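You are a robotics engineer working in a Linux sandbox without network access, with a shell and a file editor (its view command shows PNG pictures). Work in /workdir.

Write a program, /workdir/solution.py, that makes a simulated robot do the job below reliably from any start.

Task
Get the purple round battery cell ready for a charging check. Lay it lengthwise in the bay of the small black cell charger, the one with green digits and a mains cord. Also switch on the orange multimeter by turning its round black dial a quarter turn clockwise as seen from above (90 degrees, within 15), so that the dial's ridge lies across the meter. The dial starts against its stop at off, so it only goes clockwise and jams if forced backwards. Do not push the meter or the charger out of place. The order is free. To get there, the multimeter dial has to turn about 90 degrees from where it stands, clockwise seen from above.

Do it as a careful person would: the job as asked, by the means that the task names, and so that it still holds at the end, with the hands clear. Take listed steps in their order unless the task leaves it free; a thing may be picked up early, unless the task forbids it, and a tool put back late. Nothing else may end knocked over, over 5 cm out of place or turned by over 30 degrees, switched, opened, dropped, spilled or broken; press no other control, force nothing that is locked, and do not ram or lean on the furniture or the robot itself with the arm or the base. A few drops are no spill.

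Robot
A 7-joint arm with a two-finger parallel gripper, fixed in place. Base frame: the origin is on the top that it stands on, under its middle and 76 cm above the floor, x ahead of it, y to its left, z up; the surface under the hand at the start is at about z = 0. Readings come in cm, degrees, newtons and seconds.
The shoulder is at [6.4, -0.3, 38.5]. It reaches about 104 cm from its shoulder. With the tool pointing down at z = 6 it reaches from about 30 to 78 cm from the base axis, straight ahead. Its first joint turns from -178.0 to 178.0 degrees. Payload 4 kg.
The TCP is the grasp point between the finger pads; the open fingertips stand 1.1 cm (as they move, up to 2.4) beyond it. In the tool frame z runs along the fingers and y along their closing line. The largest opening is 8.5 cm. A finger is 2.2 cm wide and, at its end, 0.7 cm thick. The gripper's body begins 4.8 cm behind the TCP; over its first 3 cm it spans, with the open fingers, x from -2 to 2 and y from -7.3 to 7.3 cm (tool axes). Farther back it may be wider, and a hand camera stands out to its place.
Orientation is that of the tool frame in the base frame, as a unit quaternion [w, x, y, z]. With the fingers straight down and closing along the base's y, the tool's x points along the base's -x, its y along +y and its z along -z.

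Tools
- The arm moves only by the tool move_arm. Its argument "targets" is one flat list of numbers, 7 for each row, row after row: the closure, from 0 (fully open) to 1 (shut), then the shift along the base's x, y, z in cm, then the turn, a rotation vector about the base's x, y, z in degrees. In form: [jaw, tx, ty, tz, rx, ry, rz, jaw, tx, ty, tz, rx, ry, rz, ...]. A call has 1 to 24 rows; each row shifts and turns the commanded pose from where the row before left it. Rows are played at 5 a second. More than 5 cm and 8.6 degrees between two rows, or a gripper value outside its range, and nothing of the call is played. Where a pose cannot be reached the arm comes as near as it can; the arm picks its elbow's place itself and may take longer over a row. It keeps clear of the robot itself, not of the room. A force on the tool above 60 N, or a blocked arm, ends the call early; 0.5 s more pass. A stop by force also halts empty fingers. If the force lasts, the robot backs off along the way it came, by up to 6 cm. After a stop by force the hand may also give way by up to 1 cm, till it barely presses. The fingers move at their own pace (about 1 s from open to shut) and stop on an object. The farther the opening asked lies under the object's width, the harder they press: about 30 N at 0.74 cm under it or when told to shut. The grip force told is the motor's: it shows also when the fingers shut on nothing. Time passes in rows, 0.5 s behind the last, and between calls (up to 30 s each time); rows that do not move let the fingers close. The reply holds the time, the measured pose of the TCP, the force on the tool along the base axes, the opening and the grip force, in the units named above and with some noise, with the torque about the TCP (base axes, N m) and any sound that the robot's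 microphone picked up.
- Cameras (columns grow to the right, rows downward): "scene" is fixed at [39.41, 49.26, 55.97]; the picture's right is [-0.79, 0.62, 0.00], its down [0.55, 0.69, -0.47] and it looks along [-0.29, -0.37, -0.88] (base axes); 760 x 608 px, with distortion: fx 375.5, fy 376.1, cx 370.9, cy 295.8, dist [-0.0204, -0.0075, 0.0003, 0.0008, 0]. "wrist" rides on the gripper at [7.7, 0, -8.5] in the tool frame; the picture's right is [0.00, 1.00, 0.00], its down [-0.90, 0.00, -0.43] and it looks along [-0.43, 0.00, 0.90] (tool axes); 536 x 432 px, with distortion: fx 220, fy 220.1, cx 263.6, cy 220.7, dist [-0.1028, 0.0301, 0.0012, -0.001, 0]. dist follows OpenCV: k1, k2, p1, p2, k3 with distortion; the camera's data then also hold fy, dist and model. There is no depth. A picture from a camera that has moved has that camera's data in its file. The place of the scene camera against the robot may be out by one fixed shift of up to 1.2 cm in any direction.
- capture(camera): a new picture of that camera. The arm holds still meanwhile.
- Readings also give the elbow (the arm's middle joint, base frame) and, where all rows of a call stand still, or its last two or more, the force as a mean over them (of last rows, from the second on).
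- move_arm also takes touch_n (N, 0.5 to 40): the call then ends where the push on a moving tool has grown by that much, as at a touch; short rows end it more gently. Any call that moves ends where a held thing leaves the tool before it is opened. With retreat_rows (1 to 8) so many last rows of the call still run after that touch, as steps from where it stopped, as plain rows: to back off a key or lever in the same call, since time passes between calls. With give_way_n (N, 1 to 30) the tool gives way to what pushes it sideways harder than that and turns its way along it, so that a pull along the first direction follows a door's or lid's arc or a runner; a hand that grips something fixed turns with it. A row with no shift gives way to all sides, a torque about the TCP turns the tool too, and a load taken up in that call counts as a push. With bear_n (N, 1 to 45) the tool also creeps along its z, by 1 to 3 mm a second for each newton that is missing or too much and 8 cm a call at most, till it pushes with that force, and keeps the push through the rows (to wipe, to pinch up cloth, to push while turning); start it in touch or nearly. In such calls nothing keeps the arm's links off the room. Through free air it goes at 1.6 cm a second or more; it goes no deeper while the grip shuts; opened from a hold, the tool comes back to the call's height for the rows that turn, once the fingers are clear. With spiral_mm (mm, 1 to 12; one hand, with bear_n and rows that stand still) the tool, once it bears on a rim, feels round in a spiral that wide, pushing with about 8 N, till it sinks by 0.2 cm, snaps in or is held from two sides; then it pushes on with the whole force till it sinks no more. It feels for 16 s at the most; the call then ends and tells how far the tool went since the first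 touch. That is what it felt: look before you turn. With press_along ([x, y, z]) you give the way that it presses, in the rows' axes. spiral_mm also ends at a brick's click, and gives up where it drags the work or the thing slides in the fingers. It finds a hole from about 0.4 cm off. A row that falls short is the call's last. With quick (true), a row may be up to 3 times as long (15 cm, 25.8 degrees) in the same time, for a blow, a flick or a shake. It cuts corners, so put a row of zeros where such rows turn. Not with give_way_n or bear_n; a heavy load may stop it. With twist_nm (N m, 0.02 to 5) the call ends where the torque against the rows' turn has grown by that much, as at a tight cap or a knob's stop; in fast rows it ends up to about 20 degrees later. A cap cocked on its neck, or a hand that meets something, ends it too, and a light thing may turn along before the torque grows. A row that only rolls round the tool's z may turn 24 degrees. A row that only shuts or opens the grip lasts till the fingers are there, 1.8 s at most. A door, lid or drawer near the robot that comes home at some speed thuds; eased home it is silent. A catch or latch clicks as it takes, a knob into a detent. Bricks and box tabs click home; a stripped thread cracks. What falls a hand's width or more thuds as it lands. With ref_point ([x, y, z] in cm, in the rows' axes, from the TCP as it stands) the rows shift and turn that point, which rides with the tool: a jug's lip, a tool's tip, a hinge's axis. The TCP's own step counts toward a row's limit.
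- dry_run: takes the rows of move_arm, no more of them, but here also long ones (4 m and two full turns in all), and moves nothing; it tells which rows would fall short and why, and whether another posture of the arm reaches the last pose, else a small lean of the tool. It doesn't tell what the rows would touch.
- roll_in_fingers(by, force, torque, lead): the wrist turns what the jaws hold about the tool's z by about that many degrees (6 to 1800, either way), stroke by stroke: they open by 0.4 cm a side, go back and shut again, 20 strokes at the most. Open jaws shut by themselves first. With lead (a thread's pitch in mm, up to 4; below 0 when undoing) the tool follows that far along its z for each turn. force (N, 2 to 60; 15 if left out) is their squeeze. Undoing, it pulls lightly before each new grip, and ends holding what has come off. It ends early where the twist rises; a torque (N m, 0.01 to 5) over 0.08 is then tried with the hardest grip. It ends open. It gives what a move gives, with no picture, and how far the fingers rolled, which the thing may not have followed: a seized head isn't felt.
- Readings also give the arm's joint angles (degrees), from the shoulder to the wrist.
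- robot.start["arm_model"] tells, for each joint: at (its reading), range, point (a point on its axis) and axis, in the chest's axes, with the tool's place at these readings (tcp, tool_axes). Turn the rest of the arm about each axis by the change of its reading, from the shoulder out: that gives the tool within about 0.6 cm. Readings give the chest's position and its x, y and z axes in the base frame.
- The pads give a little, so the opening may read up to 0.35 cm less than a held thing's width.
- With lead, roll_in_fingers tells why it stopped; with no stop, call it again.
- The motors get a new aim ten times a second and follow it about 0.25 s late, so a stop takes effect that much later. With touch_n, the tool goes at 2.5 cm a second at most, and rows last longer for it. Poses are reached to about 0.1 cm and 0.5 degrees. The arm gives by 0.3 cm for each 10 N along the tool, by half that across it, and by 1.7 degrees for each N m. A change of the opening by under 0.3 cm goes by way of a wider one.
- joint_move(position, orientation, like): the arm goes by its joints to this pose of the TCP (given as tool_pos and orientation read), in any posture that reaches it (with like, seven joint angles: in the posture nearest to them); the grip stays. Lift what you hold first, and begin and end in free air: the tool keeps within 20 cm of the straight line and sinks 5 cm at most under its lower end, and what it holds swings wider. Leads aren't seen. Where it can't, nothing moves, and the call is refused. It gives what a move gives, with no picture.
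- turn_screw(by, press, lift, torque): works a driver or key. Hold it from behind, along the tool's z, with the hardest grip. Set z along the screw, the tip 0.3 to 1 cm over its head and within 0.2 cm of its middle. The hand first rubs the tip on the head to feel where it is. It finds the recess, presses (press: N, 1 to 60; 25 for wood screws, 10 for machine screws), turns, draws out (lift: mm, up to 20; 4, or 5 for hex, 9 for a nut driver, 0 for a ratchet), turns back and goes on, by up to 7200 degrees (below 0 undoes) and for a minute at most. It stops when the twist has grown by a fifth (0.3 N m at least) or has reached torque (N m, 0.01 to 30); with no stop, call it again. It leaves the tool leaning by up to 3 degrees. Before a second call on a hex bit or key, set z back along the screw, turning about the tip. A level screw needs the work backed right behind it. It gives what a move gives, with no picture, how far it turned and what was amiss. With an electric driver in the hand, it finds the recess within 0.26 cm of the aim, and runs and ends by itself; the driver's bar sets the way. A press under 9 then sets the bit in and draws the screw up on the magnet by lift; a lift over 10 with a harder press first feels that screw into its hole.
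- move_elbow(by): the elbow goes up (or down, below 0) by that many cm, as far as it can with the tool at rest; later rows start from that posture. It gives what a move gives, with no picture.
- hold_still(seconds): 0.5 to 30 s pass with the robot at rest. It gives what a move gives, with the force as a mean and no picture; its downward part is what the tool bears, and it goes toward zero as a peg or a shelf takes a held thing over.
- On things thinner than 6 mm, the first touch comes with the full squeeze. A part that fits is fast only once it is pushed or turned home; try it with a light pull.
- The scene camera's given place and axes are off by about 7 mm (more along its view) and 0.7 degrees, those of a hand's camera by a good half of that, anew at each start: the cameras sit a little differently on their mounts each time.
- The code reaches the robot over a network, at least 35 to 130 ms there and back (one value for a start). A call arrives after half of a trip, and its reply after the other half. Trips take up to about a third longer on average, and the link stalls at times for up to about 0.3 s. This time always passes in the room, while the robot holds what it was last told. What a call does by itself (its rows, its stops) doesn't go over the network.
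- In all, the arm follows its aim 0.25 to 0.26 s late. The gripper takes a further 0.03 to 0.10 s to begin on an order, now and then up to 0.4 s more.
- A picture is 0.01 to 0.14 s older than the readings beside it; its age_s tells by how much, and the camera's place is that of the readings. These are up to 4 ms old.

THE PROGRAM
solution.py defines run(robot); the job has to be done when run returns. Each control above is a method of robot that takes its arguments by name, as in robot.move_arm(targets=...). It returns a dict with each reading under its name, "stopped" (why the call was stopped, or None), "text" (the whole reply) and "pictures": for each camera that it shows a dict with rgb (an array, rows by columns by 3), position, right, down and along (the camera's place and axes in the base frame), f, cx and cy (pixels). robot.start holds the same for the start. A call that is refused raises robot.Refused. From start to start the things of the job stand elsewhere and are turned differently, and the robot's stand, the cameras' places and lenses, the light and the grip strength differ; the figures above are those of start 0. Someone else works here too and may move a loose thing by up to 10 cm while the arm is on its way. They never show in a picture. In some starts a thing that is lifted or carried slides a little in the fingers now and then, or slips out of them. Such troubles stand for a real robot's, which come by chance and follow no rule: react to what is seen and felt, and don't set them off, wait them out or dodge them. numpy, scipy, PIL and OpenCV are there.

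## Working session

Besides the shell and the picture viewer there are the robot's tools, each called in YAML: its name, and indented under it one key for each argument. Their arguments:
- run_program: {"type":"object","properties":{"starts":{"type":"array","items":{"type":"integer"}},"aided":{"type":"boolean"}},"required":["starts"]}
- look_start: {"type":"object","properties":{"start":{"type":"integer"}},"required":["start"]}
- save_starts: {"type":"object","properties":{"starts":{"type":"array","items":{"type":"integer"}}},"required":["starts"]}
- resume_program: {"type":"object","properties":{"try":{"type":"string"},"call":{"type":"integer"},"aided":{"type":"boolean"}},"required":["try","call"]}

Start 0 reads:
time_s: 0.0
tool_pos: [32.54, 39.21, 36.97]
orientation: [0.0, 0.0, 1.0, 0.0]
force: [-0.3, -0.1, -0.2]
wrist_torque: [0.05, 0.01, 0.01]
grip_width: 8.52
finger_force: 0.2
joint angles: [51.9, 24.4, -5.9, 82.2, 2.5, 73.5, 122.0]
elbow: [16.92, 13.1, 76.75]
chest position: [0.01, 0.0, 38.49]
chest axes: [[1.0, 0.0, 0.0], [0.0, 1.0, 0.0], [0.0, 0.0, 1.0]]
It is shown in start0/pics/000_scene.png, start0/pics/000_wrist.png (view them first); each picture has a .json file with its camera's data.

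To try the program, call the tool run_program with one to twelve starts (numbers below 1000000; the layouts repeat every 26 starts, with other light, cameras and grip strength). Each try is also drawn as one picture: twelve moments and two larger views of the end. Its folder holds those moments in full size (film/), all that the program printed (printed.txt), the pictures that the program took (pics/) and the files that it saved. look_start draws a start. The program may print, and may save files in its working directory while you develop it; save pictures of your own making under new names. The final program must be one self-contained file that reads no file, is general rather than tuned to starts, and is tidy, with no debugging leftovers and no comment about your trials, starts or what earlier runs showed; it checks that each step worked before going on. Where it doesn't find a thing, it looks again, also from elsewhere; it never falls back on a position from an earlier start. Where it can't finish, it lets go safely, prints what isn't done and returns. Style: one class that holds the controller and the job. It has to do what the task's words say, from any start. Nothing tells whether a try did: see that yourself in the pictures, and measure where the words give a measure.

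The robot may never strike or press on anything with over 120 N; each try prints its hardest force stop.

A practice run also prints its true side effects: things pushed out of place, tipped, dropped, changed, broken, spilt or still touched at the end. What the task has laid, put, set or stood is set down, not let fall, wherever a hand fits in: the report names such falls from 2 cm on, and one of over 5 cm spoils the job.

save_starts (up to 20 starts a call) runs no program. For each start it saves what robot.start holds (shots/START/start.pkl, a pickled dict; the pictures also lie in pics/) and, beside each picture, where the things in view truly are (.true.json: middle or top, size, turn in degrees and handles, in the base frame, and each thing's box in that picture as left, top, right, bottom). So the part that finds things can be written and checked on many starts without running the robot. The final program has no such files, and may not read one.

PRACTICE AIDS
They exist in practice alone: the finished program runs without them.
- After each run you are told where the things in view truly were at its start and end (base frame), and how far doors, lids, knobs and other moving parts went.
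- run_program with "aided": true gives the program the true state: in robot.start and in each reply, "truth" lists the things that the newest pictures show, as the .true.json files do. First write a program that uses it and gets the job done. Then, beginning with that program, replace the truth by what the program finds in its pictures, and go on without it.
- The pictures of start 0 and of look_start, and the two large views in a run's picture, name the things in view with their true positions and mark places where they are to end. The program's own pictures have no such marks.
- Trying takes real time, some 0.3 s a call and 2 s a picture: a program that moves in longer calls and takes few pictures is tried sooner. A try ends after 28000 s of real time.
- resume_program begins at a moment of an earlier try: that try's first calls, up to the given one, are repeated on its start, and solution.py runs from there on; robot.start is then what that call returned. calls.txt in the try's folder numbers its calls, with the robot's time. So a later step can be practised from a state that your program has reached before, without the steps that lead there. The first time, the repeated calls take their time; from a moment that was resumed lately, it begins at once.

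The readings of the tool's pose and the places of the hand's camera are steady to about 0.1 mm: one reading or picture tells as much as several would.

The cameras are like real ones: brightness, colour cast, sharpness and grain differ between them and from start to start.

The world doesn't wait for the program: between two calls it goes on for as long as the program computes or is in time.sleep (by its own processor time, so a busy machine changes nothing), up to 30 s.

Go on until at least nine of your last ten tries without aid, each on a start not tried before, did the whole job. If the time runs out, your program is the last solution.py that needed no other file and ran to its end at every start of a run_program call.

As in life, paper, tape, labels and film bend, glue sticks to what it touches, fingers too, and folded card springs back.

```bash
cd /workdir; ls -laR . | head -50; cat start0/pics/*.json; nproc; free -g; python3 -c "import cv2, scipy, numpy; print(cv2.__version__, scipy.__version__, numpy.__version__)"; pip list 2>/dev/null
```

```text
.:
total 16
drwxr-xr-x  4 agent agent 4096 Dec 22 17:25 .
drwxr-xr-x 22 root  root  4096 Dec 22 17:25 ..
drwxr-xr-x  2 agent agent 4096 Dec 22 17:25 pics
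drwxr-xr-x  3 agent agent 4096 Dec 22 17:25 start0

./pics:
total 8
drwxr-xr-x 2 agent agent 4096 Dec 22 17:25 .
drwxr-xr-x 4 agent agent 4096 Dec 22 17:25 ..

./start0:
total 12
drwxr-xr-x 3 agent agent 4096 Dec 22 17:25 .
drwxr-xr-x 4 agent agent 4096 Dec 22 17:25 ..
drwxr-xr-x 2 agent agent 4096 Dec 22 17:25 pics

./start0/pics:
total 996
drwxr-xr-x 2 agent agent   4096 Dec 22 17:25 .
drwxr-xr-x 3 agent agent   4096 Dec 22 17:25 ..
-rw-r--r-- 1 agent agent    274 Jan  1  1970 000_scene.json
-rw-r--r-- 1 agent agent 669286 Jan  1  1970 000_scene.png
-rw-r--r-- 1 agent agent    272 Jan  1  1970 000_wrist.json
-rw-r--r-- 1 agent agent 330610 Jan  1  1970 000_wrist.png
{"position": [39.41, 49.26, 55.97], "right": [-0.7859, 0.6183, 0.0], "down": [0.5457, 0.6936, -0.4702], "along": [-0.2908, -0.3696, -0.8825], "f": 375.5, "cx": 370.9, "cy": 295.8, "fy": 376.1, "dist": [-0.0204, -0.0075, 0.0003, 0.0008, 0], "model": "radial", "age_s": 0.025}{"position": [24.85, 39.14, 45.52], "right": [0.0003, 1.0, -0.0003], "down": [0.9026, -0.0002, 0.4305], "along": [0.4305, -0.0004, -0.9026], "f": 220.0, "cx": 263.6, "cy": 220.7, "fy": 220.1, "dist": [-0.1028, 0.0301, 0.0012, -0.001, 0], "model": "radial", "age_s": 0.032}2
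               total        used        free      shared  buff/cache   available
Mem:               3           0           3           0           0           3
Swap:              0           0           0
4.12.0 1.16.1 2.3.5
```

View /workdir/start0/pics/000_scene.png

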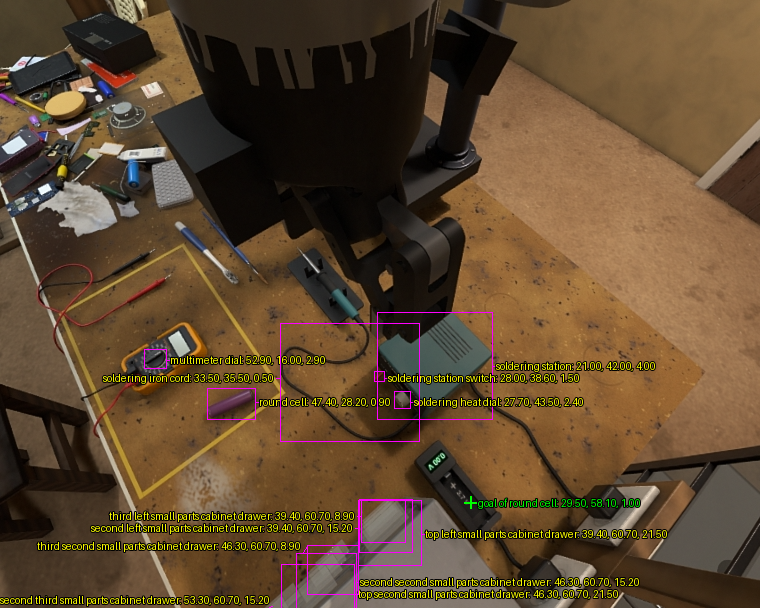

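View /workdir/start0/pics/000_wrist.png

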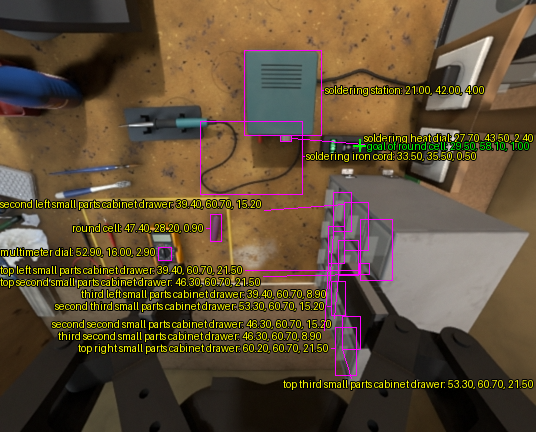

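save_starts:
  starts: [0,1,2,3,4,5,6,7,8,9,10,11,12,13,14,15,16,17,18,19]

```text
shots/0: start.pkl, pics/000_scene.true.json, pics/000_wrist.true.json
shots/1: start.pkl, pics/000_scene.true.json, pics/000_wrist.true.json
shots/2: start.pkl, pics/000_scene.true.json, pics/000_wrist.true.json
shots/3: start.pkl, pics/000_scene.true.json, pics/000_wrist.true.json
shots/4: start.pkl, pics/000_scene.true.json, pics/000_wrist.true.json
shots/5: start.pkl, pics/000_scene.true.json, pics/000_wrist.true.json
shots/6: start.pkl, pics/000_scene.true.json, pics/000_wrist.true.json
shots/7: start.pkl, pics/000_scene.true.json, pics/000_wrist.true.json
shots/8: start.pkl, pics/000_scene.true.json, pics/000_wrist.true.json
shots/9: start.pkl, pics/000_scene.true.json, pics/000_wrist.true.json
shots/10: start.pkl, pics/000_scene.true.json, pics/000_wrist.true.json
shots/11: start.pkl, pics/000_scene.true.json, pics/000_wrist.true.json
shots/12: start.pkl, pics/000_scene.true.json, pics/000_wrist.true.json
shots/13: start.pkl, pics/000_scene.true.json, pics/000_wrist.true.json
shots/14: start.pkl, pics/000_scene.true.json, pics/000_wrist.true.json
shots/15: start.pkl, pics/000_scene.true.json, pics/000_wrist.true.json
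shots/16: start.pkl, pics/000_scene.true.json, pics/000_wrist.true.json
shots/17: start.pkl, pics/000_scene.true.json, pics/000_wrist.true.json
shots/18: start.pkl, pics/000_scene.true.json, pics/000_wrist.true.json
shots/19: start.pkl, pics/000_scene.true.json, pics/000_wrist.true.json
```

save_starts:
  starts: [20,21,22,23,24,25,26,27,28,29,30,31,32,33,34,35,36,37,38,39]

```text
shots/20: start.pkl, pics/000_scene.true.json, pics/000_wrist.true.json
shots/21: start.pkl, pics/000_scene.true.json, pics/000_wrist.true.json
shots/22: start.pkl, pics/000_scene.true.json, pics/000_wrist.true.json
shots/23: start.pkl, pics/000_scene.true.json, pics/000_wrist.true.json
shots/24: start.pkl, pics/000_scene.true.json, pics/000_wrist.true.json
shots/25: start.pkl, pics/000_scene.true.json, pics/000_wrist.true.json
shots/26: start.pkl, pics/000_scene.true.json, pics/000_wrist.true.json
shots/27: start.pkl, pics/000_scene.true.json, pics/000_wrist.true.json
shots/28: start.pkl, pics/000_scene.true.json, pics/000_wrist.true.json
shots/29: start.pkl, pics/000_scene.true.json, pics/000_wrist.true.json
shots/30: start.pkl, pics/000_scene.true.json, pics/000_wrist.true.json
shots/31: start.pkl, pics/000_scene.true.json, pics/000_wrist.true.json
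shots/32: start.pkl, pics/000_scene.true.json, pics/000_wrist.true.json
shots/33: start.pkl, pics/000_scene.true.json, pics/000_wrist.true.json
shots/34: start.pkl, pics/000_scene.true.json, pics/000_wrist.true.json
shots/35: start.pkl, pics/000_scene.true.json, pics/000_wrist.true.json
shots/36: start.pkl, pics/000_scene.true.json, pics/000_wrist.true.json
shots/37: start.pkl, pics/000_scene.true.json, pics/000_wrist.true.json
shots/38: start.pkl, pics/000_scene.true.json, pics/000_wrist.true.json
shots/39: start.pkl, pics/000_scene.true.json, pics/000_wrist.true.json
```

```bash
cd /workdir; ls -la shots/0 shots/0/pics; cat shots/0/pics/000_scene.true.json; echo; python3 -c "
import pickle, numpy as np
s=pickle.load(open('shots/0/start.pkl','rb'))
for k,v in s.items():
    if k=='pictures':
        for c,p in v.items():
            print(c,{a:(b if a!='rgb' else b.shape) for a,b in p.items()})
    else: print(k,':',v)
"
```

```text
shots/0:
total 2048
drwxr-xr-x  3 agent agent    4096 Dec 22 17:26 .
drwxr-xr-x 42 agent agent    4096 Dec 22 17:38 ..
drwxr-xr-x  2 agent agent    4096 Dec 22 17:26 pics
-rw-r--r--  1 agent agent 2083807 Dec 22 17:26 start.pkl

shots/0/pics:
total 992
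drwxr-xr-x 2 agent agent   4096 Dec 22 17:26 .
drwxr-xr-x 3 agent agent   4096 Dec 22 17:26 ..
-rw-r--r-- 1 agent agent    274 Jan  1  1970 000_scene.json
-rw-r--r-- 1 agent agent 675556 Jan  1  1970 000_scene.png
-rw-r--r-- 1 agent agent   3293 Jan  1  1970 000_scene.true.json
-rw-r--r-- 1 agent agent    272 Jan  1  1970 000_wrist.json
-rw-r--r-- 1 agent agent 313559 Jan  1  1970 000_wrist.png
-rw-r--r-- 1 agent agent   3321 Jan  1  1970 000_wrist.true.json
{"time_s": 0.0, "things": [{"name": "round cell", "centre": [47.4, 28.2, 0.9], "size": [6.6, 1.7, 1.7], "yaw": -13.0, "tilt": 0, "foot_top_z": [0.0, 1.8], "box": [207, 388, 255, 419]}, {"name": "cell charger bay", "top": [29.5, 58.1, 1.0], "size": [6.8, 2.3], "yaw": 90.0}, {"name": "multimeter dial", "centre": [52.9, 16.0, 2.9], "handles": [[52.9, 16.0, 3.3]], "moves": "turns", "axis": [0.0, 0.0, -1.0], "pivot": [52.9, 16.0, 2.7], "now": -0.0, "shut_open": [0.0, 180.0], "box": [144, 349, 166, 368]}, {"name": "top left small parts cabinet drawer", "centre": [39.4, 60.7, 21.5], "handles": [[39.4, 52.4, 22.8]], "moves": "slides", "axis": [0.0, -1.0, 0.0], "now": 0.0, "shut_open": [0.0, 12.5], "box": [358, 500, 421, 565]}, {"name": "top second small parts cabinet drawer", "centre": [46.3, 60.7, 21.5], "handles": [[46.3, 52.4, 22.8]], "moves": "slides", "axis": [0.0, -1.0, 0.0], "now": 0.0, "shut_open": [0.0, 12.5], "box": [281, 564, 354, 628]}, {"name": "second left small parts cabinet drawer", "centre": [39.4, 60.7, 15.2], "handles": [[39.4, 52.4, 16.5]], "moves": "slides", "axis": [0.0, -1.0, 0.0], "now": 0.0, "shut_open": [0.0, 12.5], "box": [359, 499, 412, 552]}, {"name": "second second small parts cabinet drawer", "centre": [46.3, 60.7, 15.2], "handles": [[46.3, 52.4, 16.5]], "moves": "slides", "axis": [0.0, -1.0, 0.0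], "now": 0.0, "shut_open": [0.0, 12.5], "box": [296, 553, 356, 612]}, {"name": "top third small parts cabinet drawer", "centre": [53.3, 60.7, 21.5], "handles": [[53.3, 52.4, 22.8]], "moves": "slides", "axis": [0.0, -1.0, 0.0], "now": 0.0, "shut_open": [0.0, 12.5]}, {"name": "soldering station", "centre": [21.0, 42.0, 4.0], "size": [10.8, 12.0, 8.0], "yaw": 90.0, "tilt": 0, "foot_top_z": [0.0, 8.0], "box": [377, 312, 492, 419]}, {"name": "soldering heat dial", "centre": [27.7, 43.5, 2.4], "handles": [[27.8, 43.5, 2.4]], "moves": "turns", "axis": [-1.0, 0.0, 0.0], "pivot": [27.1, 43.5, 2.4], "now": -100.0, "shut_open": [-100.0, 100.0], "box": [394, 391, 410, 408]}, {"name": "soldering station switch", "centre": [28.0, 38.6, 1.5], "moves": "turns", "axis": [0.0, -1.0, 0.0], "pivot": [27.1, 38.6, 1.9], "now": -22.0, "shut_open": [-22.0, 22.0], "box": [374, 371, 384, 381]}, {"name": "third left small parts cabinet drawer", "centre": [39.4, 60.7, 8.9], "handles": [[39.4, 52.4, 10.2]], "moves": "slides", "axis": [0.0, -1.0, 0.0], "now": 0.0, "shut_open": [0.0, 12.5], "box": [361, 499, 405, 542]}, {"name": "soldering iron cord", "centre": [33.5, 35.5, 0.5], "corners": [[25.0, 30.6, 2.3], [37.5, 26.5, 0.2], [35.4, 43.3, 0.2], [27.0, 46.4, 1.2]], "top_z": 2.3, "box": [280, 323, 419, 441]}, {"name": "second third small parts cabinet drawer", "centre": [53.3, 60.7, 15.2], "handles": [[53.3, 52.4, 16.5]], "moves": "slides", "axis": [0.0, -1.0, 0.0], "now": 0.0, "shut_open": [0.0, 12.5], "box": [252, 614, 292, 628]}, {"name": "third second small parts cabinet drawer", "centre": [46.3, 60.7, 8.9], "handles": [[46.3, 52.4, 10.2]], "moves": "slides", "axis": [0.0, -1.0, 0.0], "now": 0.0, "shut_open": [0.0, 12.5], "box": [307, 545, 358, 594]}, {"name": "top right small parts cabinet drawer",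 "centre": [60.2, 60.7, 21.5], "handles": [[60.2, 52.4, 22.8]], "moves": "slides", "axis": [0.0, -1.0, 0.0], "now": 0.0, "shut_open": [0.0, 12.5]}]}
stopped : None
text : time_s: 0.0
tool_pos: [32.54, 39.21, 36.97]
orientation: [0.0, 0.0, 1.0, 0.0]
force: [-0.3, -0.1, -0.2]
wrist_torque: [0.05, 0.01, 0.01]
grip_width: 8.52
finger_force: 0.2
joint angles: [51.9, 24.4, -5.9, 82.2, 2.5, 73.5, 122.0]
elbow: [16.92, 13.1, 76.75]
chest position: [0.01, 0.0, 38.49]
chest axes: [[1.0, 0.0, 0.0], [0.0, 1.0, 0.0], [0.0, 0.0, 1.0]]
time_s : 0.0
tool_pos : [32.54, 39.21, 36.97]
orientation : [0.0, 0.0, 1.0, 0.0]
force : [-0.3, -0.1, -0.2]
wrist_torque : [0.05, 0.01, 0.01]
grip_width : 8.52
finger_force : 0.2
joint angles : [51.9, 24.4, -5.9, 82.2, 2.5, 73.5, 122.0]
elbow : [16.92, 13.1, 76.75]
chest position : [0.01, 0.0, 38.49]
chest axes : [[1.0, 0.0, 0.0], [0.0, 1.0, 0.0], [0.0, 0.0, 1.0]]
scene {'position': array([39.41, 49.26, 55.97]), 'right': array([-0.7859,  0.6183,  0.    ]), 'down': array([ 0.5457,  0.6936, -0.4702]), 'along': array([-0.2908, -0.3696, -0.8825]), 'f': 375.5, 'cx': 370.9, 'cy': 295.8, 'fy': 376.1, 'dist': array([-0.0204, -0.0075,  0.0003,  0.0008,  0.    ]), 'model': 'radial', 'age_s': 0.025, 'rgb': (608, 760, 3)}
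wrist {'position': array([24.85, 39.14, 45.52]), 'right': array([ 3.e-04,  1.e+00, -3.e-04]), 'down': array([ 9.026e-01, -2.000e-04,  4.305e-01]), 'along': array([ 4.305e-01, -4.000e-04, -9.026e-01]), 'f': 220.0, 'cx': 263.6, 'cy': 220.7, 'fy': 220.1, 'dist': array([-0.1028,  0.0301,  0.0012, -0.001 ,  0.    ]), 'model': 'radial', 'age_s': 0.032, 'rgb': (432, 536, 3)}
arm_model : {'at': [51.86, 24.37, -5.92, 82.24, 2.55, 73.5, 122.02], 'range': [[-175.0, 175.0], [-126.0, 126.0], [-175.0, 175.0], [2.0, 145.0], [-175.0, 175.0], [-117.0, 117.0], [-175.0, 175.0]], 'point': [[6.0, 0.0, -12.83], [6.42, -0.33, 0.0], [12.29, 6.1, 19.17], [17.11, 13.27, 38.36], [27.17, 30.56, 32.47], [32.55, 39.19, 29.47], [32.53, 39.2, 12.72]], 'axis': [[0.0, 0.0, 1.0], [-0.7865, 0.6176, 0.0], [-0.2548, -0.3245, -0.9109], [-0.8403, 0.5404, 0.0426], [-0.5085, -0.813, 0.2837], [-0.8478, 0.5303, 0.0], [-0.0002, -0.0002, 1.0]], 'slides': [False, False, False, False, False, False, False], 'tcp': [32.54, 39.2, -1.48], 'tool_axes': [[-1.0, 0.0001, -0.0002], [0.0001, 1.0, 0.0002], [0.0002, 0.0002, -1.0]]}
```

```bash
cd /workdir; cat > tab.py <<'E'
import pickle, json, numpy as np, glob,sys
for i in range(40):
    s=pickle.load(open(f'shots/{i}/start.pkl','rb'))
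    T={}
    for c in ('scene','wrist'):
        for t in json.load(open(f'shots/{i}/pics/000_{c}.true.json'))['things']:
            T.setdefault(t['name'],t); T[t['name']].setdefault('seen',[]).append(c[0])
    def g(n,*k):
        return [T[n].get(a) for a in k]+[''.join(T[n]['seen'])] if n in T else None
    print(i,s['tool_pos'],s['scene']['position'],'cell',g('round cell','centre','size','yaw'),'bay',g('cell charger bay','top','size','yaw'),'dial',g('multimeter dial','centre','handles','now'))
    print('     ',[n for n in T if 'drawer' not in n and n not in('round cell','cell charger bay','multimeter dial')])
E
python3 tab.py
```

```text
Traceback (most recent call last):
  File "/workdir/tab.py", line 10, in <module>
    print(i,s['tool_pos'],s['scene']['position'],'cell',g('round cell','centre','size','yaw'),'bay',g('cell charger bay','top','size','yaw'),'dial',g('multimeter dial','centre','handles','now'))
                          ~^^^^^^^^^
KeyError: 'scene'
```

```bash
cd /workdir; sed -i "s/s\['scene'\]/s['pictures']['scene']/" tab.py; python3 tab.py
```

```text
0 [32.54, 39.21, 36.97] [39.41 49.26 55.97] cell [[47.4, 28.2, 0.9], [6.6, 1.7, 1.7], -13.0, 'sw'] bay [[29.5, 58.1, 1.0], [6.8, 2.3], 90.0, 'sw'] dial [[52.9, 16.0, 2.9], [[52.9, 16.0, 3.3]], -0.0, 'sw']
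      ['soldering station', 'soldering heat dial', 'soldering station switch', 'soldering iron cord']
1 [38.38, 34.27, 31.1] [ 40.34 -48.07  57.28] cell [[44.9, 21.1, 0.9], [6.6, 1.7, 1.7], 127.0, 'sw'] bay [[29.5, 53.1, 1.0], [6.8, 2.3], 90.0, 'sw'] dial [[52.9, 11.0, 2.9], [[52.9, 11.0, 3.3]], -0.0, 'sw']
      ['soldering heat dial', 'soldering iron cord', 'soldering station switch', 'soldering station']
2 [55.37, -9.53, 33.64] [39.45 48.83 56.21] cell [[49.2, 15.4, 0.9], [6.6, 1.7, 1.7], 21.0, 'sw'] bay [[29.5, 48.1, 1.0], [6.8, 2.3], 90.0, 'sw'] dial [[52.9, 6.0, 2.9], [[52.9, 6.0, 3.3]], -0.0, 'sw']
      ['test probe', 'test lead plug', 'multimeter', 'toothbrush', 'test lead', 'tissue scrap', 'alcohol spray trigger', 'flux brush', 'flat screwdriver', 'paper tissue', 'bright round cell']
3 [45.78, -8.52, 37.13] [ 6.47 49.65 56.43] cell [[43.7, 17.4, 0.9], [6.6, 1.7, 1.7], 92.0, 'sw'] bay [[29.5, 53.1, 1.0], [6.8, 2.3], 90.0, 'sw'] dial [[52.9, 11.0, 2.9], [[52.9, 11.0, 3.3]], -0.0, 'sw']
      ['alcohol spray trigger', 'test probe', 'toothbrush', 'alcohol spray', 'flux brush', 'tissue scrap', 'bright round cell', 'folded bubble wrap', 'test lead plug', 'card reader case lid', 'enamel wire', 'multimeter']
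4 [52.77, -13.03, 29.8] [23.02 49.42 72.11] cell [[49.7, 13.2, 0.9], [6.6, 1.7, 1.7], -156.0, 'sw'] bay [[29.5, 48.1, 1.0], [6.8, 2.3], 90.0, 'sw'] dial [[52.9, 6.0, 2.9], [[52.9, 6.0, 3.3]], -0.0, 'sw']
      ['test probe', 'toothbrush', 'test lead plug', 'tissue scrap', 'multimeter', 'flux brush', 'flat screwdriver', 'bright round cell', 'card reader case lid', 'enamel wire', 'paper tissue']
5 [21.83, 49.75, 29.36] [ 40.08 -63.07  73.14] cell [[42.6, 18.0, 0.9], [6.6, 1.7, 1.7], -4.0, 'sw'] bay [[29.5, 53.1, 1.0], [6.8, 2.3], 90.0, 'sw'] dial [[52.9, 11.0, 2.9], [[52.9, 11.0, 3.3]], -0.0, 'sw']
      ['soldering station plug', 'cell charger plug', 'soldering station', 'cell charger sprung contact', 'soldering station cord', 'cell charger', 'soldering heat dial', 'cell charger cord']
6 [28.49, 36.11, 38.49] [ 39.38 -48.29  56.89] cell [[60.4, 18.1, 0.9], [6.6, 1.7, 1.7], 178.0, 'sw'] bay [[29.5, 53.1, 1.0], [6.8, 2.3], 90.0, 'sw'] dial [[52.9, 11.0, 2.9], [[52.9, 11.0, 3.3]], -0.0, 'sw']
      ['soldering station', 'soldering heat dial', 'soldering iron cord', 'cell charger', 'soldering iron']
7 [14.52, 40.65, 37.46] [ 22.48 -48.18  57.03] cell [[60.3, 25.8, 0.9], [6.6, 1.7, 1.7], -19.0, 'sw'] bay [[29.5, 58.1, 1.0], [6.8, 2.3], 90.0, 'sw'] dial [[52.9, 16.0, 2.9], [[52.9, 16.0, 3.3]], -0.0, 'sw']
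      ['soldering station', 'soldering heat dial', 'soldering iron', 'soldering station plug', 'soldering station cord', 'soldering iron cord', 'cell charger', 'cell charger plug']
8 [43.96, 33.61, 30.89] [ 40.92 -48.58  56.65] cell [[63.4, 20.3, 0.9], [6.6, 1.7, 1.7], -73.0, 'sw'] bay [[29.5, 48.1, 1.0], [6.8, 2.3], 90.0, 'sw'] dial [[52.9, 6.0, 2.9], [[52.9, 6.0, 3.3]], -0.0, 'sw']
      ['spare port board', 'spare phone battery']
9 [41.63, 33.55, 35.58] [ 39.3  -48.48  56.63] cell [[53.2, 19.8, 0.9], [6.6, 1.7, 1.7], -164.0, 'sw'] bay [[29.5, 53.1, 1.0], [6.8, 2.3], 90.0, 'sw'] dial [[52.9, 11.0, 2.9], [[52.9, 11.0, 3.3]], -0.0, 'sw']
      ['spare port board', 'spare phone battery', 'soldering iron cord']
10 [54.12, 4.93, 32.26] [23.27 49.57 56.24] cell [[40.7, 7.4, 0.9], [6.6, 1.7, 1.7], -121.0, 'sw'] bay [[29.5, 48.1, 1.0], [6.8, 2.3], 90.0, 'sw'] dial [[52.9, 6.0, 2.9], [[52.9, 6.0, 3.3]], -0.0, 'sw']
      ['test lead plug', 'multimeter', 'test probe', 'toothbrush', 'flux brush', 'test lead', 'soldering iron', 'soldering iron cord', 'soldering iron stand', 'alcohol spray']
11 [54.09, 5.02, 32.37] [ 39.85 -63.38  56.56] cell [[43.9, 19.5, 0.9], [6.6, 1.7, 1.7], -54.0, 'sw'] bay [[29.5, 53.1, 1.0], [6.8, 2.3], 90.0, 'sw'] dial [[52.9, 11.0, 2.9], [[52.9, 11.0, 3.3]], -0.0, 'sw']
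      ['test lead plug', 'multimeter', 'test probe', 'toothbrush', 'flux brush', 'test lead', 'alcohol spray trigger', 'alcohol spray', 'tissue scrap', 'soldering iron', 'soldering iron stand']
12 [41.85, 24.8, 31.88] [ 6.02 64.05 72.29] cell [[50.4, 13.1, 0.9], [6.6, 1.7, 1.7], 48.0, 'sw'] bay [[29.5, 63.1, 1.0], [6.8, 2.3], 90.0, 'sw'] dial [[52.9, 21.0, 2.9], [[52.9, 21.0, 3.3]], -0.0, 'sw']
      ['test lead plug', 'multimeter', 'soldering iron', 'soldering iron stand', 'soldering iron cord', 'flux brush', 'test probe', 'toothbrush', 'alcohol spray', 'soldering station switch', 'soldering heat dial']
13 [25.85, 34.82, 37.01] [ 22.47 -48.47  56.53] cell [[48.9, 20.7, 0.9], [6.6, 1.7, 1.7], 83.0, 'sw'] bay [[29.5, 53.1, 1.0], [6.8, 2.3], 90.0, 'sw'] dial [[52.9, 11.0, 2.9], [[52.9, 11.0, 3.3]], -0.0, 'sw']
      ['soldering station', 'soldering heat dial', 'soldering iron cord', 'soldering iron', 'cell charger']
14 [53.74, -8.13, 32.04] [ 6.56 64.58 56.54] cell [[49.9, 23.3, 0.9], [6.6, 1.7, 1.7], -144.0, 'sw'] bay [[29.5, 58.1, 1.0], [6.8, 2.3], 90.0, 'sw'] dial [[52.9, 16.0, 2.9], [[52.9, 16.0, 3.3]], -0.0, 'sw']
      ['test probe', 'tissue scrap', 'flat screwdriver', 'paper tissue', 'bright round cell', 'enamel wire', 'toothbrush', 'card reader case lid', 'card reader', 'card reader case', 'folded bubble wrap', 'test lead plug']
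15 [15.13, 45.09, 34.77] [39.33 63.83 56.24] cell [[43.8, 19.5, 0.9], [6.6, 1.7, 1.7], -23.0, 'sw'] bay [[29.5, 53.1, 1.0], [6.8, 2.3], 90.0, 'sw'] dial [[52.9, 11.0, 2.9], [[52.9, 11.0, 3.3]], -0.0, 'sw']
      ['soldering station', 'soldering station plug', 'soldering station cord', 'soldering heat dial', 'cell charger plug', 'cell charger sprung contact', 'cell charger', 'soldering station switch']
16 [33.67, 33.95, 33.61] [ 22.53 -63.07  57.53] cell [[62.7, 26.7, 0.9], [6.6, 1.7, 1.7], 87.0, 'sw'] bay [[29.5, 53.1, 1.0], [6.8, 2.3], 90.0, 'sw'] dial [[52.9, 11.0, 2.9], [[52.9, 11.0, 3.3]], -0.0, 'sw']
      ['soldering heat dial', 'soldering station', 'soldering station switch', 'soldering iron cord', 'soldering iron']
17 [45.76, 13.04, 33.2] [ 22.33 -63.51  72.44] cell [[60.9, 25.4, 0.9], [6.6, 1.7, 1.7], -14.0, 'sw'] bay [[29.5, 58.1, 1.0], [6.8, 2.3], 90.0, 'sw'] dial [[52.9, 16.0, 2.9], [[52.9, 16.0, 3.3]], -0.0, 'sw']
      ['test lead plug', 'multimeter', 'test probe', 'alcohol spray trigger', 'flux brush', 'toothbrush', 'alcohol spray', 'soldering iron', 'soldering iron stand', 'soldering iron cord', 'test lead']
18 [54.32, 0.91, 28.55] [23.25 49.91 72.17] cell [[47.3, 18.6, 0.9], [6.6, 1.7, 1.7], -163.0, 'sw'] bay [[29.5, 53.1, 1.0], [6.8, 2.3], 90.0, 'sw'] dial [[52.9, 11.0, 2.9], [[52.9, 11.0, 3.3]], -0.0, 'sw']
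      ['test lead plug', 'test probe', 'multimeter', 'toothbrush', 'test lead', 'flux brush', 'tissue scrap', 'alcohol spray', 'flat screwdriver', 'paper tissue', 'card reader case lid']
19 [28.54, 36.07, 34.41] [ 40.98 -48.4   57.03] cell [[60.1, 19.5, 0.9], [6.6, 1.7, 1.7], -11.0, 'sw'] bay [[29.5, 48.1, 1.0], [6.8, 2.3], 90.0, 'sw'] dial [[52.9, 6.0, 2.9], [[52.9, 6.0, 3.3]], -0.0, 'sw']
      ['soldering station', 'soldering heat dial', 'soldering station switch', 'cell charger', 'cell charger plug']
20 [48.12, -4.15, 35.87] [ 22.14 -48.07  57.18] cell [[42.9, 23.6, 0.9], [6.6, 1.7, 1.7], -85.0, 'sw'] bay [[29.5, 53.1, 1.0], [6.8, 2.3], 90.0, 'sw'] dial [[52.9, 11.0, 2.9], [[52.9, 11.0, 3.3]], -0.0, 'sw']
      ['alcohol spray trigger', 'test probe', 'toothbrush', 'test lead plug', 'multimeter', 'flux brush', 'alcohol spray', 'tissue scrap', 'folded bubble wrap', 'bright round cell', 'card reader case lid']
21 [25.35, 44.89, 34.86] [ 22.84 -63.21  57.39] cell [[56.8, 30.7, 0.9], [6.6, 1.7, 1.7], -152.0, 'sw'] bay [[29.5, 58.1, 1.0], [6.8, 2.3], 90.0, 'sw'] dial [[52.9, 16.0, 2.9], [[52.9, 16.0, 3.3]], -0.0, 'sw']
      ['soldering station', 'soldering heat dial', 'cell charger', 'cell charger plug', 'soldering iron cord', 'soldering station plug']
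22 [28.04, 43.13, 31.03] [40.16 63.93 56.05] cell [[60.1, 24.2, 0.9], [6.6, 1.7, 1.7], -79.0, 'sw'] bay [[29.5, 53.1, 1.0], [6.8, 2.3], 90.0, 'sw'] dial [[52.9, 11.0, 2.9], [[52.9, 11.0, 3.3]], -0.0, 'sw']
      ['soldering station', 'soldering heat dial', 'cell charger sprung contact', 'soldering station switch', 'cell charger', 'cell charger plug']
23 [41.11, 35.56, 32.21] [ 23.11 -48.76  56.62] cell [[45.2, 3.1, 0.9], [6.6, 1.7, 1.7], 45.0, 'sw'] bay [[29.5, 53.1, 1.0], [6.8, 2.3], 90.0, 'sw'] dial [[52.9, 11.0, 2.9], [[52.9, 11.0, 3.3]], -0.0, 'sw']
      ['spare phone battery', 'soldering heat dial', 'soldering iron cord']
24 [33.92, 33.37, 33.2] [ 39.22 -63.34  56.9 ] cell [[46.5, 23.3, 0.9], [6.6, 1.7, 1.7], -36.0, 'sw'] bay [[29.5, 53.1, 1.0], [6.8, 2.3], 90.0, 'sw'] dial [[52.9, 11.0, 2.9], [[52.9, 11.0, 3.3]], -0.0, 'sw']
      ['soldering heat dial', 'soldering station', 'soldering station switch', 'soldering iron cord', 'soldering iron']
25 [49.78, 21.83, 34.98] [40.   48.9  56.06] cell [[53.2, 20.2, 0.9], [6.6, 1.7, 1.7], -40.0, 'sw'] bay [[29.5, 53.1, 1.0], [6.8, 2.3], 90.0, 'sw'] dial [[52.9, 11.0, 2.9], [[52.9, 11.0, 3.3]], -0.0, 'sw']
      ['test lead plug', 'multimeter', 'soldering iron cord', 'soldering iron']
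26 [52.7, 17.74, 32.8] [22.68 64.06 72.11] cell [[47.4, 28.2, 0.9], [6.6, 1.7, 1.7], -13.0, 'sw'] bay [[29.5, 58.1, 1.0], [6.8, 2.3], 90.0, 'sw'] dial [[52.9, 16.0, 2.9], [[52.9, 16.0, 3.3]], -0.0, 'sw']
      ['test lead plug', 'multimeter', 'test probe', 'toothbrush', 'flux brush', 'test lead', 'soldering iron', 'soldering iron cord', 'soldering iron stand', 'alcohol spray']
27 [54.13, -4.97, 38.01] [22.12 63.68 72.23] cell [[44.9, 21.1, 0.9], [6.6, 1.7, 1.7], 127.0, 'sw'] bay [[29.5, 53.1, 1.0], [6.8, 2.3], 90.0, 'sw'] dial [[52.9, 11.0, 2.9], [[52.9, 11.0, 3.3]], -0.0, 'sw']
      ['test probe', 'test lead plug', 'multimeter', 'toothbrush', 'tissue scrap', 'flux brush', 'test lead', 'flat screwdriver', 'bright round cell', 'card reader case lid', 'enamel wire']
28 [22.91, 44.69, 39.03] [40.23 63.77 72.17] cell [[49.2, 15.4, 0.9], [6.6, 1.7, 1.7], 21.0, 'sw'] bay [[29.5, 48.1, 1.0], [6.8, 2.3], 90.0, 'sw'] dial [[52.9, 6.0, 2.9], [[52.9, 6.0, 3.3]], -0.0, 'sw']
      ['soldering station plug', 'cell charger plug', 'soldering station', 'cell charger sprung contact', 'cell charger', 'soldering heat dial', 'soldering station cord', 'cell charger cord']
29 [29.31, 35.63, 29.86] [39.82 49.24 55.9 ] cell [[43.7, 17.4, 0.9], [6.6, 1.7, 1.7], 92.0, 'sw'] bay [[29.5, 53.1, 1.0], [6.8, 2.3], 90.0, 'sw'] dial [[52.9, 11.0, 2.9], [[52.9, 11.0, 3.3]], -0.0, 'sw']
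      ['soldering station', 'soldering heat dial', 'soldering station switch', 'soldering iron cord', 'cell charger sprung contact', 'cell charger', 'soldering iron']
30 [48.84, 9.38, 39.38] [ 21.88 -63.12  57.06] cell [[49.7, 13.2, 0.9], [6.6, 1.7, 1.7], -156.0, 'sw'] bay [[29.5, 48.1, 1.0], [6.8, 2.3], 90.0, 'sw'] dial [[52.9, 6.0, 2.9], [[52.9, 6.0, 3.3]], -0.0, 'sw']
      ['test lead plug', 'multimeter', 'test probe', 'alcohol spray trigger', 'soldering iron', 'flux brush', 'soldering iron cord', 'toothbrush']
31 [48.61, 4.41, 37.32] [39.41 63.6  56.42] cell [[42.6, 18.0, 0.9], [6.6, 1.7, 1.7], -4.0, 'sw'] bay [[29.5, 53.1, 1.0], [6.8, 2.3], 90.0, 'sw'] dial [[52.9, 11.0, 2.9], [[52.9, 11.0, 3.3]], -0.0, 'sw']
      ['test lead plug', 'multimeter', 'test probe', 'toothbrush', 'flux brush', 'alcohol spray', 'soldering iron', 'test lead']
32 [26.09, 47.66, 30.45] [ 39.75 -48.38  56.58] cell [[60.4, 18.1, 0.9], [6.6, 1.7, 1.7], 178.0, 'sw'] bay [[29.5, 53.1, 1.0], [6.8, 2.3], 90.0, 'sw'] dial [[52.9, 11.0, 2.9], [[52.9, 11.0, 3.3]], -0.0, 'sw']
      ['cell charger plug', 'cell charger sprung contact', 'soldering station', 'soldering station plug', 'soldering heat dial', 'cell charger']
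33 [54.23, 3.35, 32.76] [ 6.22 49.39 72.28] cell [[60.3, 25.8, 0.9], [6.6, 1.7, 1.7], -19.0, 'sw'] bay [[29.5, 58.1, 1.0], [6.8, 2.3], 90.0, 'sw'] dial [[52.9, 16.0, 2.9], [[52.9, 16.0, 3.3]], -0.0, 'sw']
      ['test lead plug', 'test probe', 'multimeter', 'toothbrush', 'flux brush', 'test lead', 'tissue scrap', 'flat screwdriver', 'bright round cell', 'card reader case lid', 'paper tissue']
34 [23.45, 43.55, 34.28] [39.32 49.27 56.  ] cell [[63.4, 20.3, 0.9], [6.6, 1.7, 1.7], -73.0, 'sw'] bay [[29.5, 48.1, 1.0], [6.8, 2.3], 90.0, 'sw'] dial [[52.9, 6.0, 2.9], [[52.9, 6.0, 3.3]], -0.0, 'sw']
      ['soldering station plug', 'cell charger plug', 'soldering station', 'cell charger sprung contact', 'soldering heat dial', 'cell charger', 'soldering station cord']
35 [47.01, 15.05, 28.86] [ 22.23 -63.18  56.9 ] cell [[53.2, 19.8, 0.9], [6.6, 1.7, 1.7], -164.0, 'sw'] bay [[29.5, 53.1, 1.0], [6.8, 2.3], 90.0, 'sw'] dial [[52.9, 11.0, 2.9], [[52.9, 11.0, 3.3]], -0.0, 'sw']
      ['test lead plug', 'multimeter', 'test probe', 'soldering iron', 'soldering iron cord', 'flux brush', 'soldering iron stand', 'toothbrush', 'alcohol spray trigger', 'soldering station switch', 'alcohol spray']
36 [46.23, 28.58, 37.35] [ 22.58 -48.22  57.01] cell [[40.7, 7.4, 0.9], [6.6, 1.7, 1.7], -121.0, 'sw'] bay [[29.5, 48.1, 1.0], [6.8, 2.3], 90.0, 'sw'] dial [[52.9, 6.0, 2.9], [[52.9, 6.0, 3.3]], -0.0, 'sw']
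      ['spare port board', 'spare phone battery']
37 [19.69, 38.92, 36.63] [39.2  49.22 56.07] cell [[43.9, 19.5, 0.9], [6.6, 1.7, 1.7], -54.0, 'sw'] bay [[29.5, 53.1, 1.0], [6.8, 2.3], 90.0, 'sw'] dial [[52.9, 11.0, 2.9], [[52.9, 11.0, 3.3]], -0.0, 'sw']
      ['soldering station', 'soldering heat dial', 'soldering station switch', 'cell charger sprung contact', 'soldering station plug', 'cell charger', 'soldering station cord', 'cell charger plug']
38 [12.42, 43.02, 32.33] [39.35 49.33 55.96] cell [[50.4, 13.1, 0.9], [6.6, 1.7, 1.7], 48.0, 'sw'] bay [[29.5, 63.1, 1.0], [6.8, 2.3], 90.0, 'sw'] dial [[52.9, 21.0, 2.9], [[52.9, 21.0, 3.3]], -0.0, 'sw']
      ['soldering station', 'soldering heat dial', 'soldering station switch', 'soldering iron', 'soldering station cord', 'soldering iron cord', 'cell charger sprung contact', 'soldering iron stand', 'soldering station plug', 'cell charger']
39 [52.25, -15.07, 37.53] [ 23.   -63.29  73.37] cell [[48.9, 20.7, 0.9], [6.6, 1.7, 1.7], 83.0, 'sw'] bay [[29.5, 53.1, 1.0], [6.8, 2.3], 90.0, 'sw'] dial [[52.9, 11.0, 2.9], [[52.9, 11.0, 3.3]], -0.0, 'sw']
      ['test probe', 'tissue scrap', 'alcohol spray trigger', 'bright round cell', 'enamel wire', 'flat screwdriver', 'card reader case lid', 'paper tissue', 'card reader', 'card reader case', 'toothbrush', 'folded bubble wrap']
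```

```bash
cd /workdir; mkdir -p dev; cat > dev/sheet.py <<'E'
import sys, cv2, numpy as np
def sheet(ims, cols, w=None):
    if w:
        ims=[cv2.resize(i,(w,int(i.shape[0]*w/i.shape[1])),interpolation=cv2.INTER_AREA if w<i.shape[1] else cv2.INTER_CUBIC) for i in ims]
    H=max(i.shape[0] for i in ims); W=max(i.shape[1] for i in ims)
    rows=(len(ims)+cols-1)//cols
    out=np.zeros((rows*H,cols*W,3),np.uint8)
    for k,i in enumerate(ims):
        r,c=divmod(k,cols); out[r*H:r*H+i.shape[0],c*W:c*W+i.shape[1]]=i
    return out
def lab(im,t):
    im=im.copy(); cv2.putText(im,str(t),(4,18),0,0.6,(0,0,0),3); cv2.putText(im,str(t),(4,18),0,0.6,(0,255,255),1); return im
E
cd dev; python3 -c "
from sheet import *
cv2.imwrite('s1.png',sheet([lab(cv2.imread(f'../shots/{i}/pics/000_wrist.png'),i) for i in (0,1,2,5,7,8,12,15,22)],3))
cv2.imwrite('s2.png',sheet([lab(cv2.imread(f'../shots/{i}/pics/000_scene.png'),i) for i in (1,2,3,14)],2))
"
cd ..; python3 -c "
import json
for i in (5,12,3):
  for t in json.load(open(f'shots/{i}/pics/000_wrist.true.json'))['things']:
    if 'drawer' not in t['name']: print(i,t)
"
```

```text
5 {'name': 'round cell', 'centre': [42.6, 18.0, 0.9], 'size': [6.6, 1.7, 1.7], 'yaw': -4.0, 'tilt': 0, 'foot_top_z': [0.0, 1.8], 'box': [110, 249, 126, 278]}
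5 {'name': 'cell charger bay', 'top': [29.5, 53.1, 1.0], 'size': [6.8, 2.3], 'yaw': 90.0}
5 {'name': 'multimeter dial', 'centre': [52.9, 11.0, 2.9], 'handles': [[52.9, 11.0, 3.3]], 'moves': 'turns', 'axis': [0.0, 0.0, -1.0], 'pivot': [52.9, 11.0, 2.7], 'now': -0.0, 'shut_open': [0.0, 180.0], 'box': [93, 299, 106, 311]}
5 {'name': 'soldering station plug', 'centre': [18.0, 63.8, 7.0], 'size': [3.6, 4.0, 4.3], 'yaw': 0.0, 'tilt': 90, 'foot_top_z': [5.0, 9.0], 'box': [346, 134, 375, 163]}
5 {'name': 'cell charger plug', 'centre': [29.5, 63.8, 7.0], 'size': [3.6, 4.0, 4.3], 'yaw': 0.0, 'tilt': 90, 'foot_top_z': [5.0, 9.0], 'box': [336, 208, 359, 237]}
5 {'name': 'soldering station', 'centre': [21.0, 37.0, 4.0], 'size': [10.8, 12.0, 8.0], 'yaw': 90.0, 'tilt': 0, 'foot_top_z': [0.0, 8.0], 'box': [127, 122, 224, 210]}
5 {'name': 'cell charger sprung contact', 'centre': [29.5, 49.8, 2.0], 'moves': 'slides', 'axis': [0.0, -1.0, 0.0], 'now': -0.0, 'shut_open': [0.0, 0.4], 'box': [263, 206, 267, 213]}
5 {'name': 'soldering station cord', 'centre': [17.3, 53.7, 0.7], 'corners': [[17.9, 62.9, 2.6], [17.5, 42.4, 1.2], [17.5, 42.4, 1.2], [17.9, 62.9, 2.6]], 'top_z': 4.0, 'box': [219, 127, 348, 145]}
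5 {'name': 'cell charger', 'centre': [29.5, 51.5, 1.3], 'size': [4.4, 11.8, 2.6], 'yaw': 0.0, 'tilt': 0, 'foot_top_z': [0.0, 2.6], 'box': [241, 195, 309, 223]}
5 {'name': 'soldering heat dial', 'centre': [27.7, 38.5, 2.4], 'handles': [[27.8, 38.5, 2.4]], 'moves': 'turns', 'axis': [-1.0, 0.0, 0.0], 'pivot': [27.1, 38.5, 2.4], 'now': -100.0, 'shut_open': [-100.0, 100.0]}
5 {'name': 'cell charger cord', 'centre': [29.4, 60.9, 1.3], 'corners': [[29.4, 63.0, 2.6], [29.5, 57.4, 0.7], [29.5, 57.4, 0.7], [29.4, 63.0, 2.6]], 'top_z': 4.0, 'box': [308, 203, 339, 212]}
12 {'name': 'round cell', 'centre': [50.4, 13.1, 0.9], 'size': [6.6, 1.7, 1.7], 'yaw': 48.0, 'tilt': 0, 'foot_top_z': [0.0, 1.8], 'box': [189, 196, 221, 223]}
12 {'name': 'cell charger bay', 'top': [29.5, 63.1, 1.0], 'size': [6.8, 2.3], 'yaw': 90.0}
12 {'name': 'multimeter dial', 'centre': [52.9, 21.0, 2.9], 'handles': [[52.9, 21.0, 3.3]], 'moves': 'turns', 'axis': [0.0, 0.0, -1.0], 'pivot': [52.9, 21.0, 2.7], 'now': -0.0, 'shut_open': [0.0, 180.0], 'box': [238, 219, 254, 234]}
12 {'name': 'test lead plug', 'centre': [56.7, 22.7, 2.6], 'size': [0.9, 2.4, 2.2], 'yaw': 90.0, 'tilt': 0, 'foot_top_z': [1.5, 3.7], 'box': [253, 239, 257, 250]}
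12 {'name': 'multimeter', 'centre': [52.0, 21.0, 1.3], 'size': [6.4, 11.2, 2.6], 'yaw': 90.0, 'tilt': 0, 'foot_top_z': [0.0, 2.6], 'box': [228, 189, 263, 247]}
12 {'name': 'test lead plug', 'centre': [56.7, 21.0, 2.6], 'size': [0.9, 2.4, 2.2], 'yaw': 90.0, 'tilt': 0, 'foot_top_z': [1.5, 3.7], 'box': [244, 239, 248, 250]}
12 {'name': 'soldering iron', 'centre': [25.0, 26.4, 2.5], 'size': [18.6, 1.9, 1.9], 'yaw': -90.0, 'tilt': 1, 'foot_top_z': [1.4, 3.7], 'box': [213, 45, 342, 62]}
12 {'name': 'soldering iron stand', 'centre': [25.0, 25.0, 1.9], 'size': [15.0, 6.2, 3.8], 'yaw': -90.0, 'tilt': 0, 'foot_top_z': [0.0, 3.8], 'box': [217, 33, 319, 80]}
12 {'name': 'soldering iron cord', 'centre': [33.4, 40.5, 0.5], 'corners': [[25.0, 35.7, 2.3], [37.5, 31.6, 0.2], [35.4, 48.3, 0.2], [27.0, 51.4, 1.2]], 'top_z': 2.3, 'box': [301, 52, 438, 155]}
12 {'name': 'flux brush', 'centre': [33.5, 8.0, 0.5], 'size': [22.5, 0.9, 1.0], 'yaw': 94.0, 'tilt': 0, 'foot_top_z': [0.0, 1.0], 'box': [106, 109, 232, 125]}
12 {'name': 'test probe', 'centre': [49.0, 7.0, 0.5], 'size': [8.5, 1.2, 1.2], 'yaw': -180.0, 'tilt': 2, 'foot_top_z': [-0.2, 1.3], 'box': [170, 182, 180, 223]}
12 {'name': 'toothbrush', 'centre': [38.0, 6.0, 0.8], 'size': [19.0, 1.5, 1.7], 'yaw': 98.0, 'tilt': 0, 'foot_top_z': [0.0, 1.7], 'handles': [[38.5, 2.3, 0.4]], 'box': [111, 132, 212, 157]}
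12 {'name': 'alcohol spray', 'centre': [19.0, 5.0, 11.2], 'size': [9.9, 5.2, 22.5], 'yaw': 90.0, 'tilt': 0, 'foot_top_z': [0.0, 22.5], 'box': [73, -3, 165, 35]}
12 {'name': 'soldering station switch', 'centre': [28.0, 43.6, 1.5], 'moves': 'turns', 'axis': [0.0, -1.0, 0.0], 'pivot': [27.1, 43.6, 1.9], 'now': -22.0, 'shut_open': [-22.0, 22.0], 'box': [382, 74, 390, 86]}
12 {'name': 'soldering heat dial', 'centre': [27.7, 48.5, 2.4], 'handles': [[27.8, 48.5, 2.4]], 'moves': 'turns', 'axis': [-1.0, 0.0, 0.0], 'pivot': [27.1, 48.5, 2.4], 'now': -100.0, 'shut_open': [-100.0, 100.0], 'box': [411, 72, 429, 85]}
12 {'name': 'test probe', 'centre': [49.0, 0.0, 0.5], 'size': [8.5, 1.2, 1.2], 'yaw': 180.0, 'tilt': 2, 'foot_top_z': [-0.2, 1.2], 'box': [135, 182, 147, 223]}
3 {'name': 'round cell', 'centre': [43.7, 17.4, 0.9], 'size': [6.6, 1.7, 1.7], 'yaw': 92.0, 'tilt': 0, 'foot_top_z': [0.0, 1.8], 'box': [380, 142, 416, 155]}
3 {'name': 'cell charger bay', 'top': [29.5, 53.1, 1.0], 'size': [6.8, 2.3], 'yaw': 90.0}
3 {'name': 'multimeter dial', 'centre': [52.9, 11.0, 2.9], 'handles': [[52.9, 11.0, 3.3]], 'moves': 'turns', 'axis': [0.0, 0.0, -1.0], 'pivot': [52.9, 11.0, 2.7], 'now': -0.0, 'shut_open': [0.0, 180.0], 'box': [355, 188, 370, 203]}
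3 {'name': 'alcohol spray trigger', 'centre': [19.0, -8.1, 18.0], 'handles': [[19.0, -8.7, 17.5]], 'moves': 'turns', 'axis': [1.0, 0.0, 0.0], 'pivot': [19.0, -7.6, 20.3], 'now': -0.0, 'shut_open': [0.0, 20.0]}
3 {'name': 'test probe', 'centre': [49.0, -10.0, 0.5], 'size': [8.5, 1.2, 1.2], 'yaw': 180.0, 'tilt': 2, 'foot_top_z': [-0.2, 1.2], 'box': [256, 152, 262, 194]}
3 {'name': 'test probe', 'centre': [49.0, -3.0, 0.5], 'size': [8.5, 1.2, 1.2], 'yaw': -180.0, 'tilt': 2, 'foot_top_z': [-0.2, 1.3], 'box': [291, 151, 298, 193]}
3 {'name': 'toothbrush', 'centre': [38.0, -4.0, 0.8], 'size': [19.0, 1.5, 1.7], 'yaw': 98.0, 'tilt': 0, 'foot_top_z': [0.0, 1.7], 'handles': [[38.5, -7.7, 0.4]], 'box': [240, 103, 344, 126]}
3 {'name': 'alcohol spray', 'centre': [19.0, -5.0, 11.2], 'size': [9.9, 5.2, 22.5], 'yaw': 90.0, 'tilt': 0, 'foot_top_z': [0.0, 22.5], 'box': [272, -3, 317, 6]}
3 {'name': 'flux brush', 'centre': [33.5, -2.0, 0.5], 'size': [22.5, 0.9, 1.0], 'yaw': 94.0, 'tilt': 0, 'foot_top_z': [0.0, 1.0], 'box': [240, 80, 367, 96]}
3 {'name': 'tissue scrap', 'centre': [45.7, -23.1, 0.2], 'corners': [[43.7, -24.3, 0.2], [46.7, -26.4, 0.1], [47.1, -21.7, 0.5], [44.0, -20.7, 0.1]], 'top_z': 0.5, 'own_corners': [[46.7, -26.4, 0.1], [47.1, -21.7, 0.5], [44.0, -20.7, 0.1], [43.7, -24.3, 0.2]], 'lies_open': 1.0, 'box': [177, 147, 205, 165]}
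3 {'name': 'bright round cell', 'centre': [40.9, -28.6, 2.5], 'size': [6.6, 1.7, 1.7], 'yaw': 70.0, 'tilt': 0, 'foot_top_z': [1.6, 3.4], 'box': [136, 121, 176, 144]}
3 {'name': 'folded bubble wrap', 'centre': [35.7, -23.6, 0.8], 'size': [12.0, 7.0, 1.6], 'yaw': 73.0, 'tilt': 0, 'foot_top_z': [0.0, 1.6], 'box': [147, 70, 219, 130]}
3 {'name': 'test lead plug', 'centre': [56.7, 11.0, 2.6], 'size': [0.9, 2.4, 2.2], 'yaw': 90.0, 'tilt': 0, 'foot_top_z': [1.5, 3.7], 'box': [358, 208, 364, 220]}
3 {'name': 'card reader case lid', 'centre': [40.8, -27.5, 1.5], 'size': [4.0, 4.6, 0.2], 'yaw': 117.0, 'tilt': 0, 'foot_top_z': [1.4, 1.6], 'box': [150, 118, 178, 145]}
3 {'name': 'enamel wire', 'centre': [41.9, -29.2, 2.2], 'corners': [[37.7, -29.5, 3.0], [37.7, -29.5, 3.0], [44.4, -28.3, 1.2], [44.5, -26.2, 0.1]], 'top_z': 3.6, 'box': [142, 113, 175, 153]}
3 {'name': 'multimeter', 'centre': [52.0, 11.0, 1.3], 'size': [6.4, 11.2, 2.6], 'yaw': 90.0, 'tilt': 0, 'foot_top_z': [0.0, 2.6], 'box': [341, 161, 383, 216]}
```

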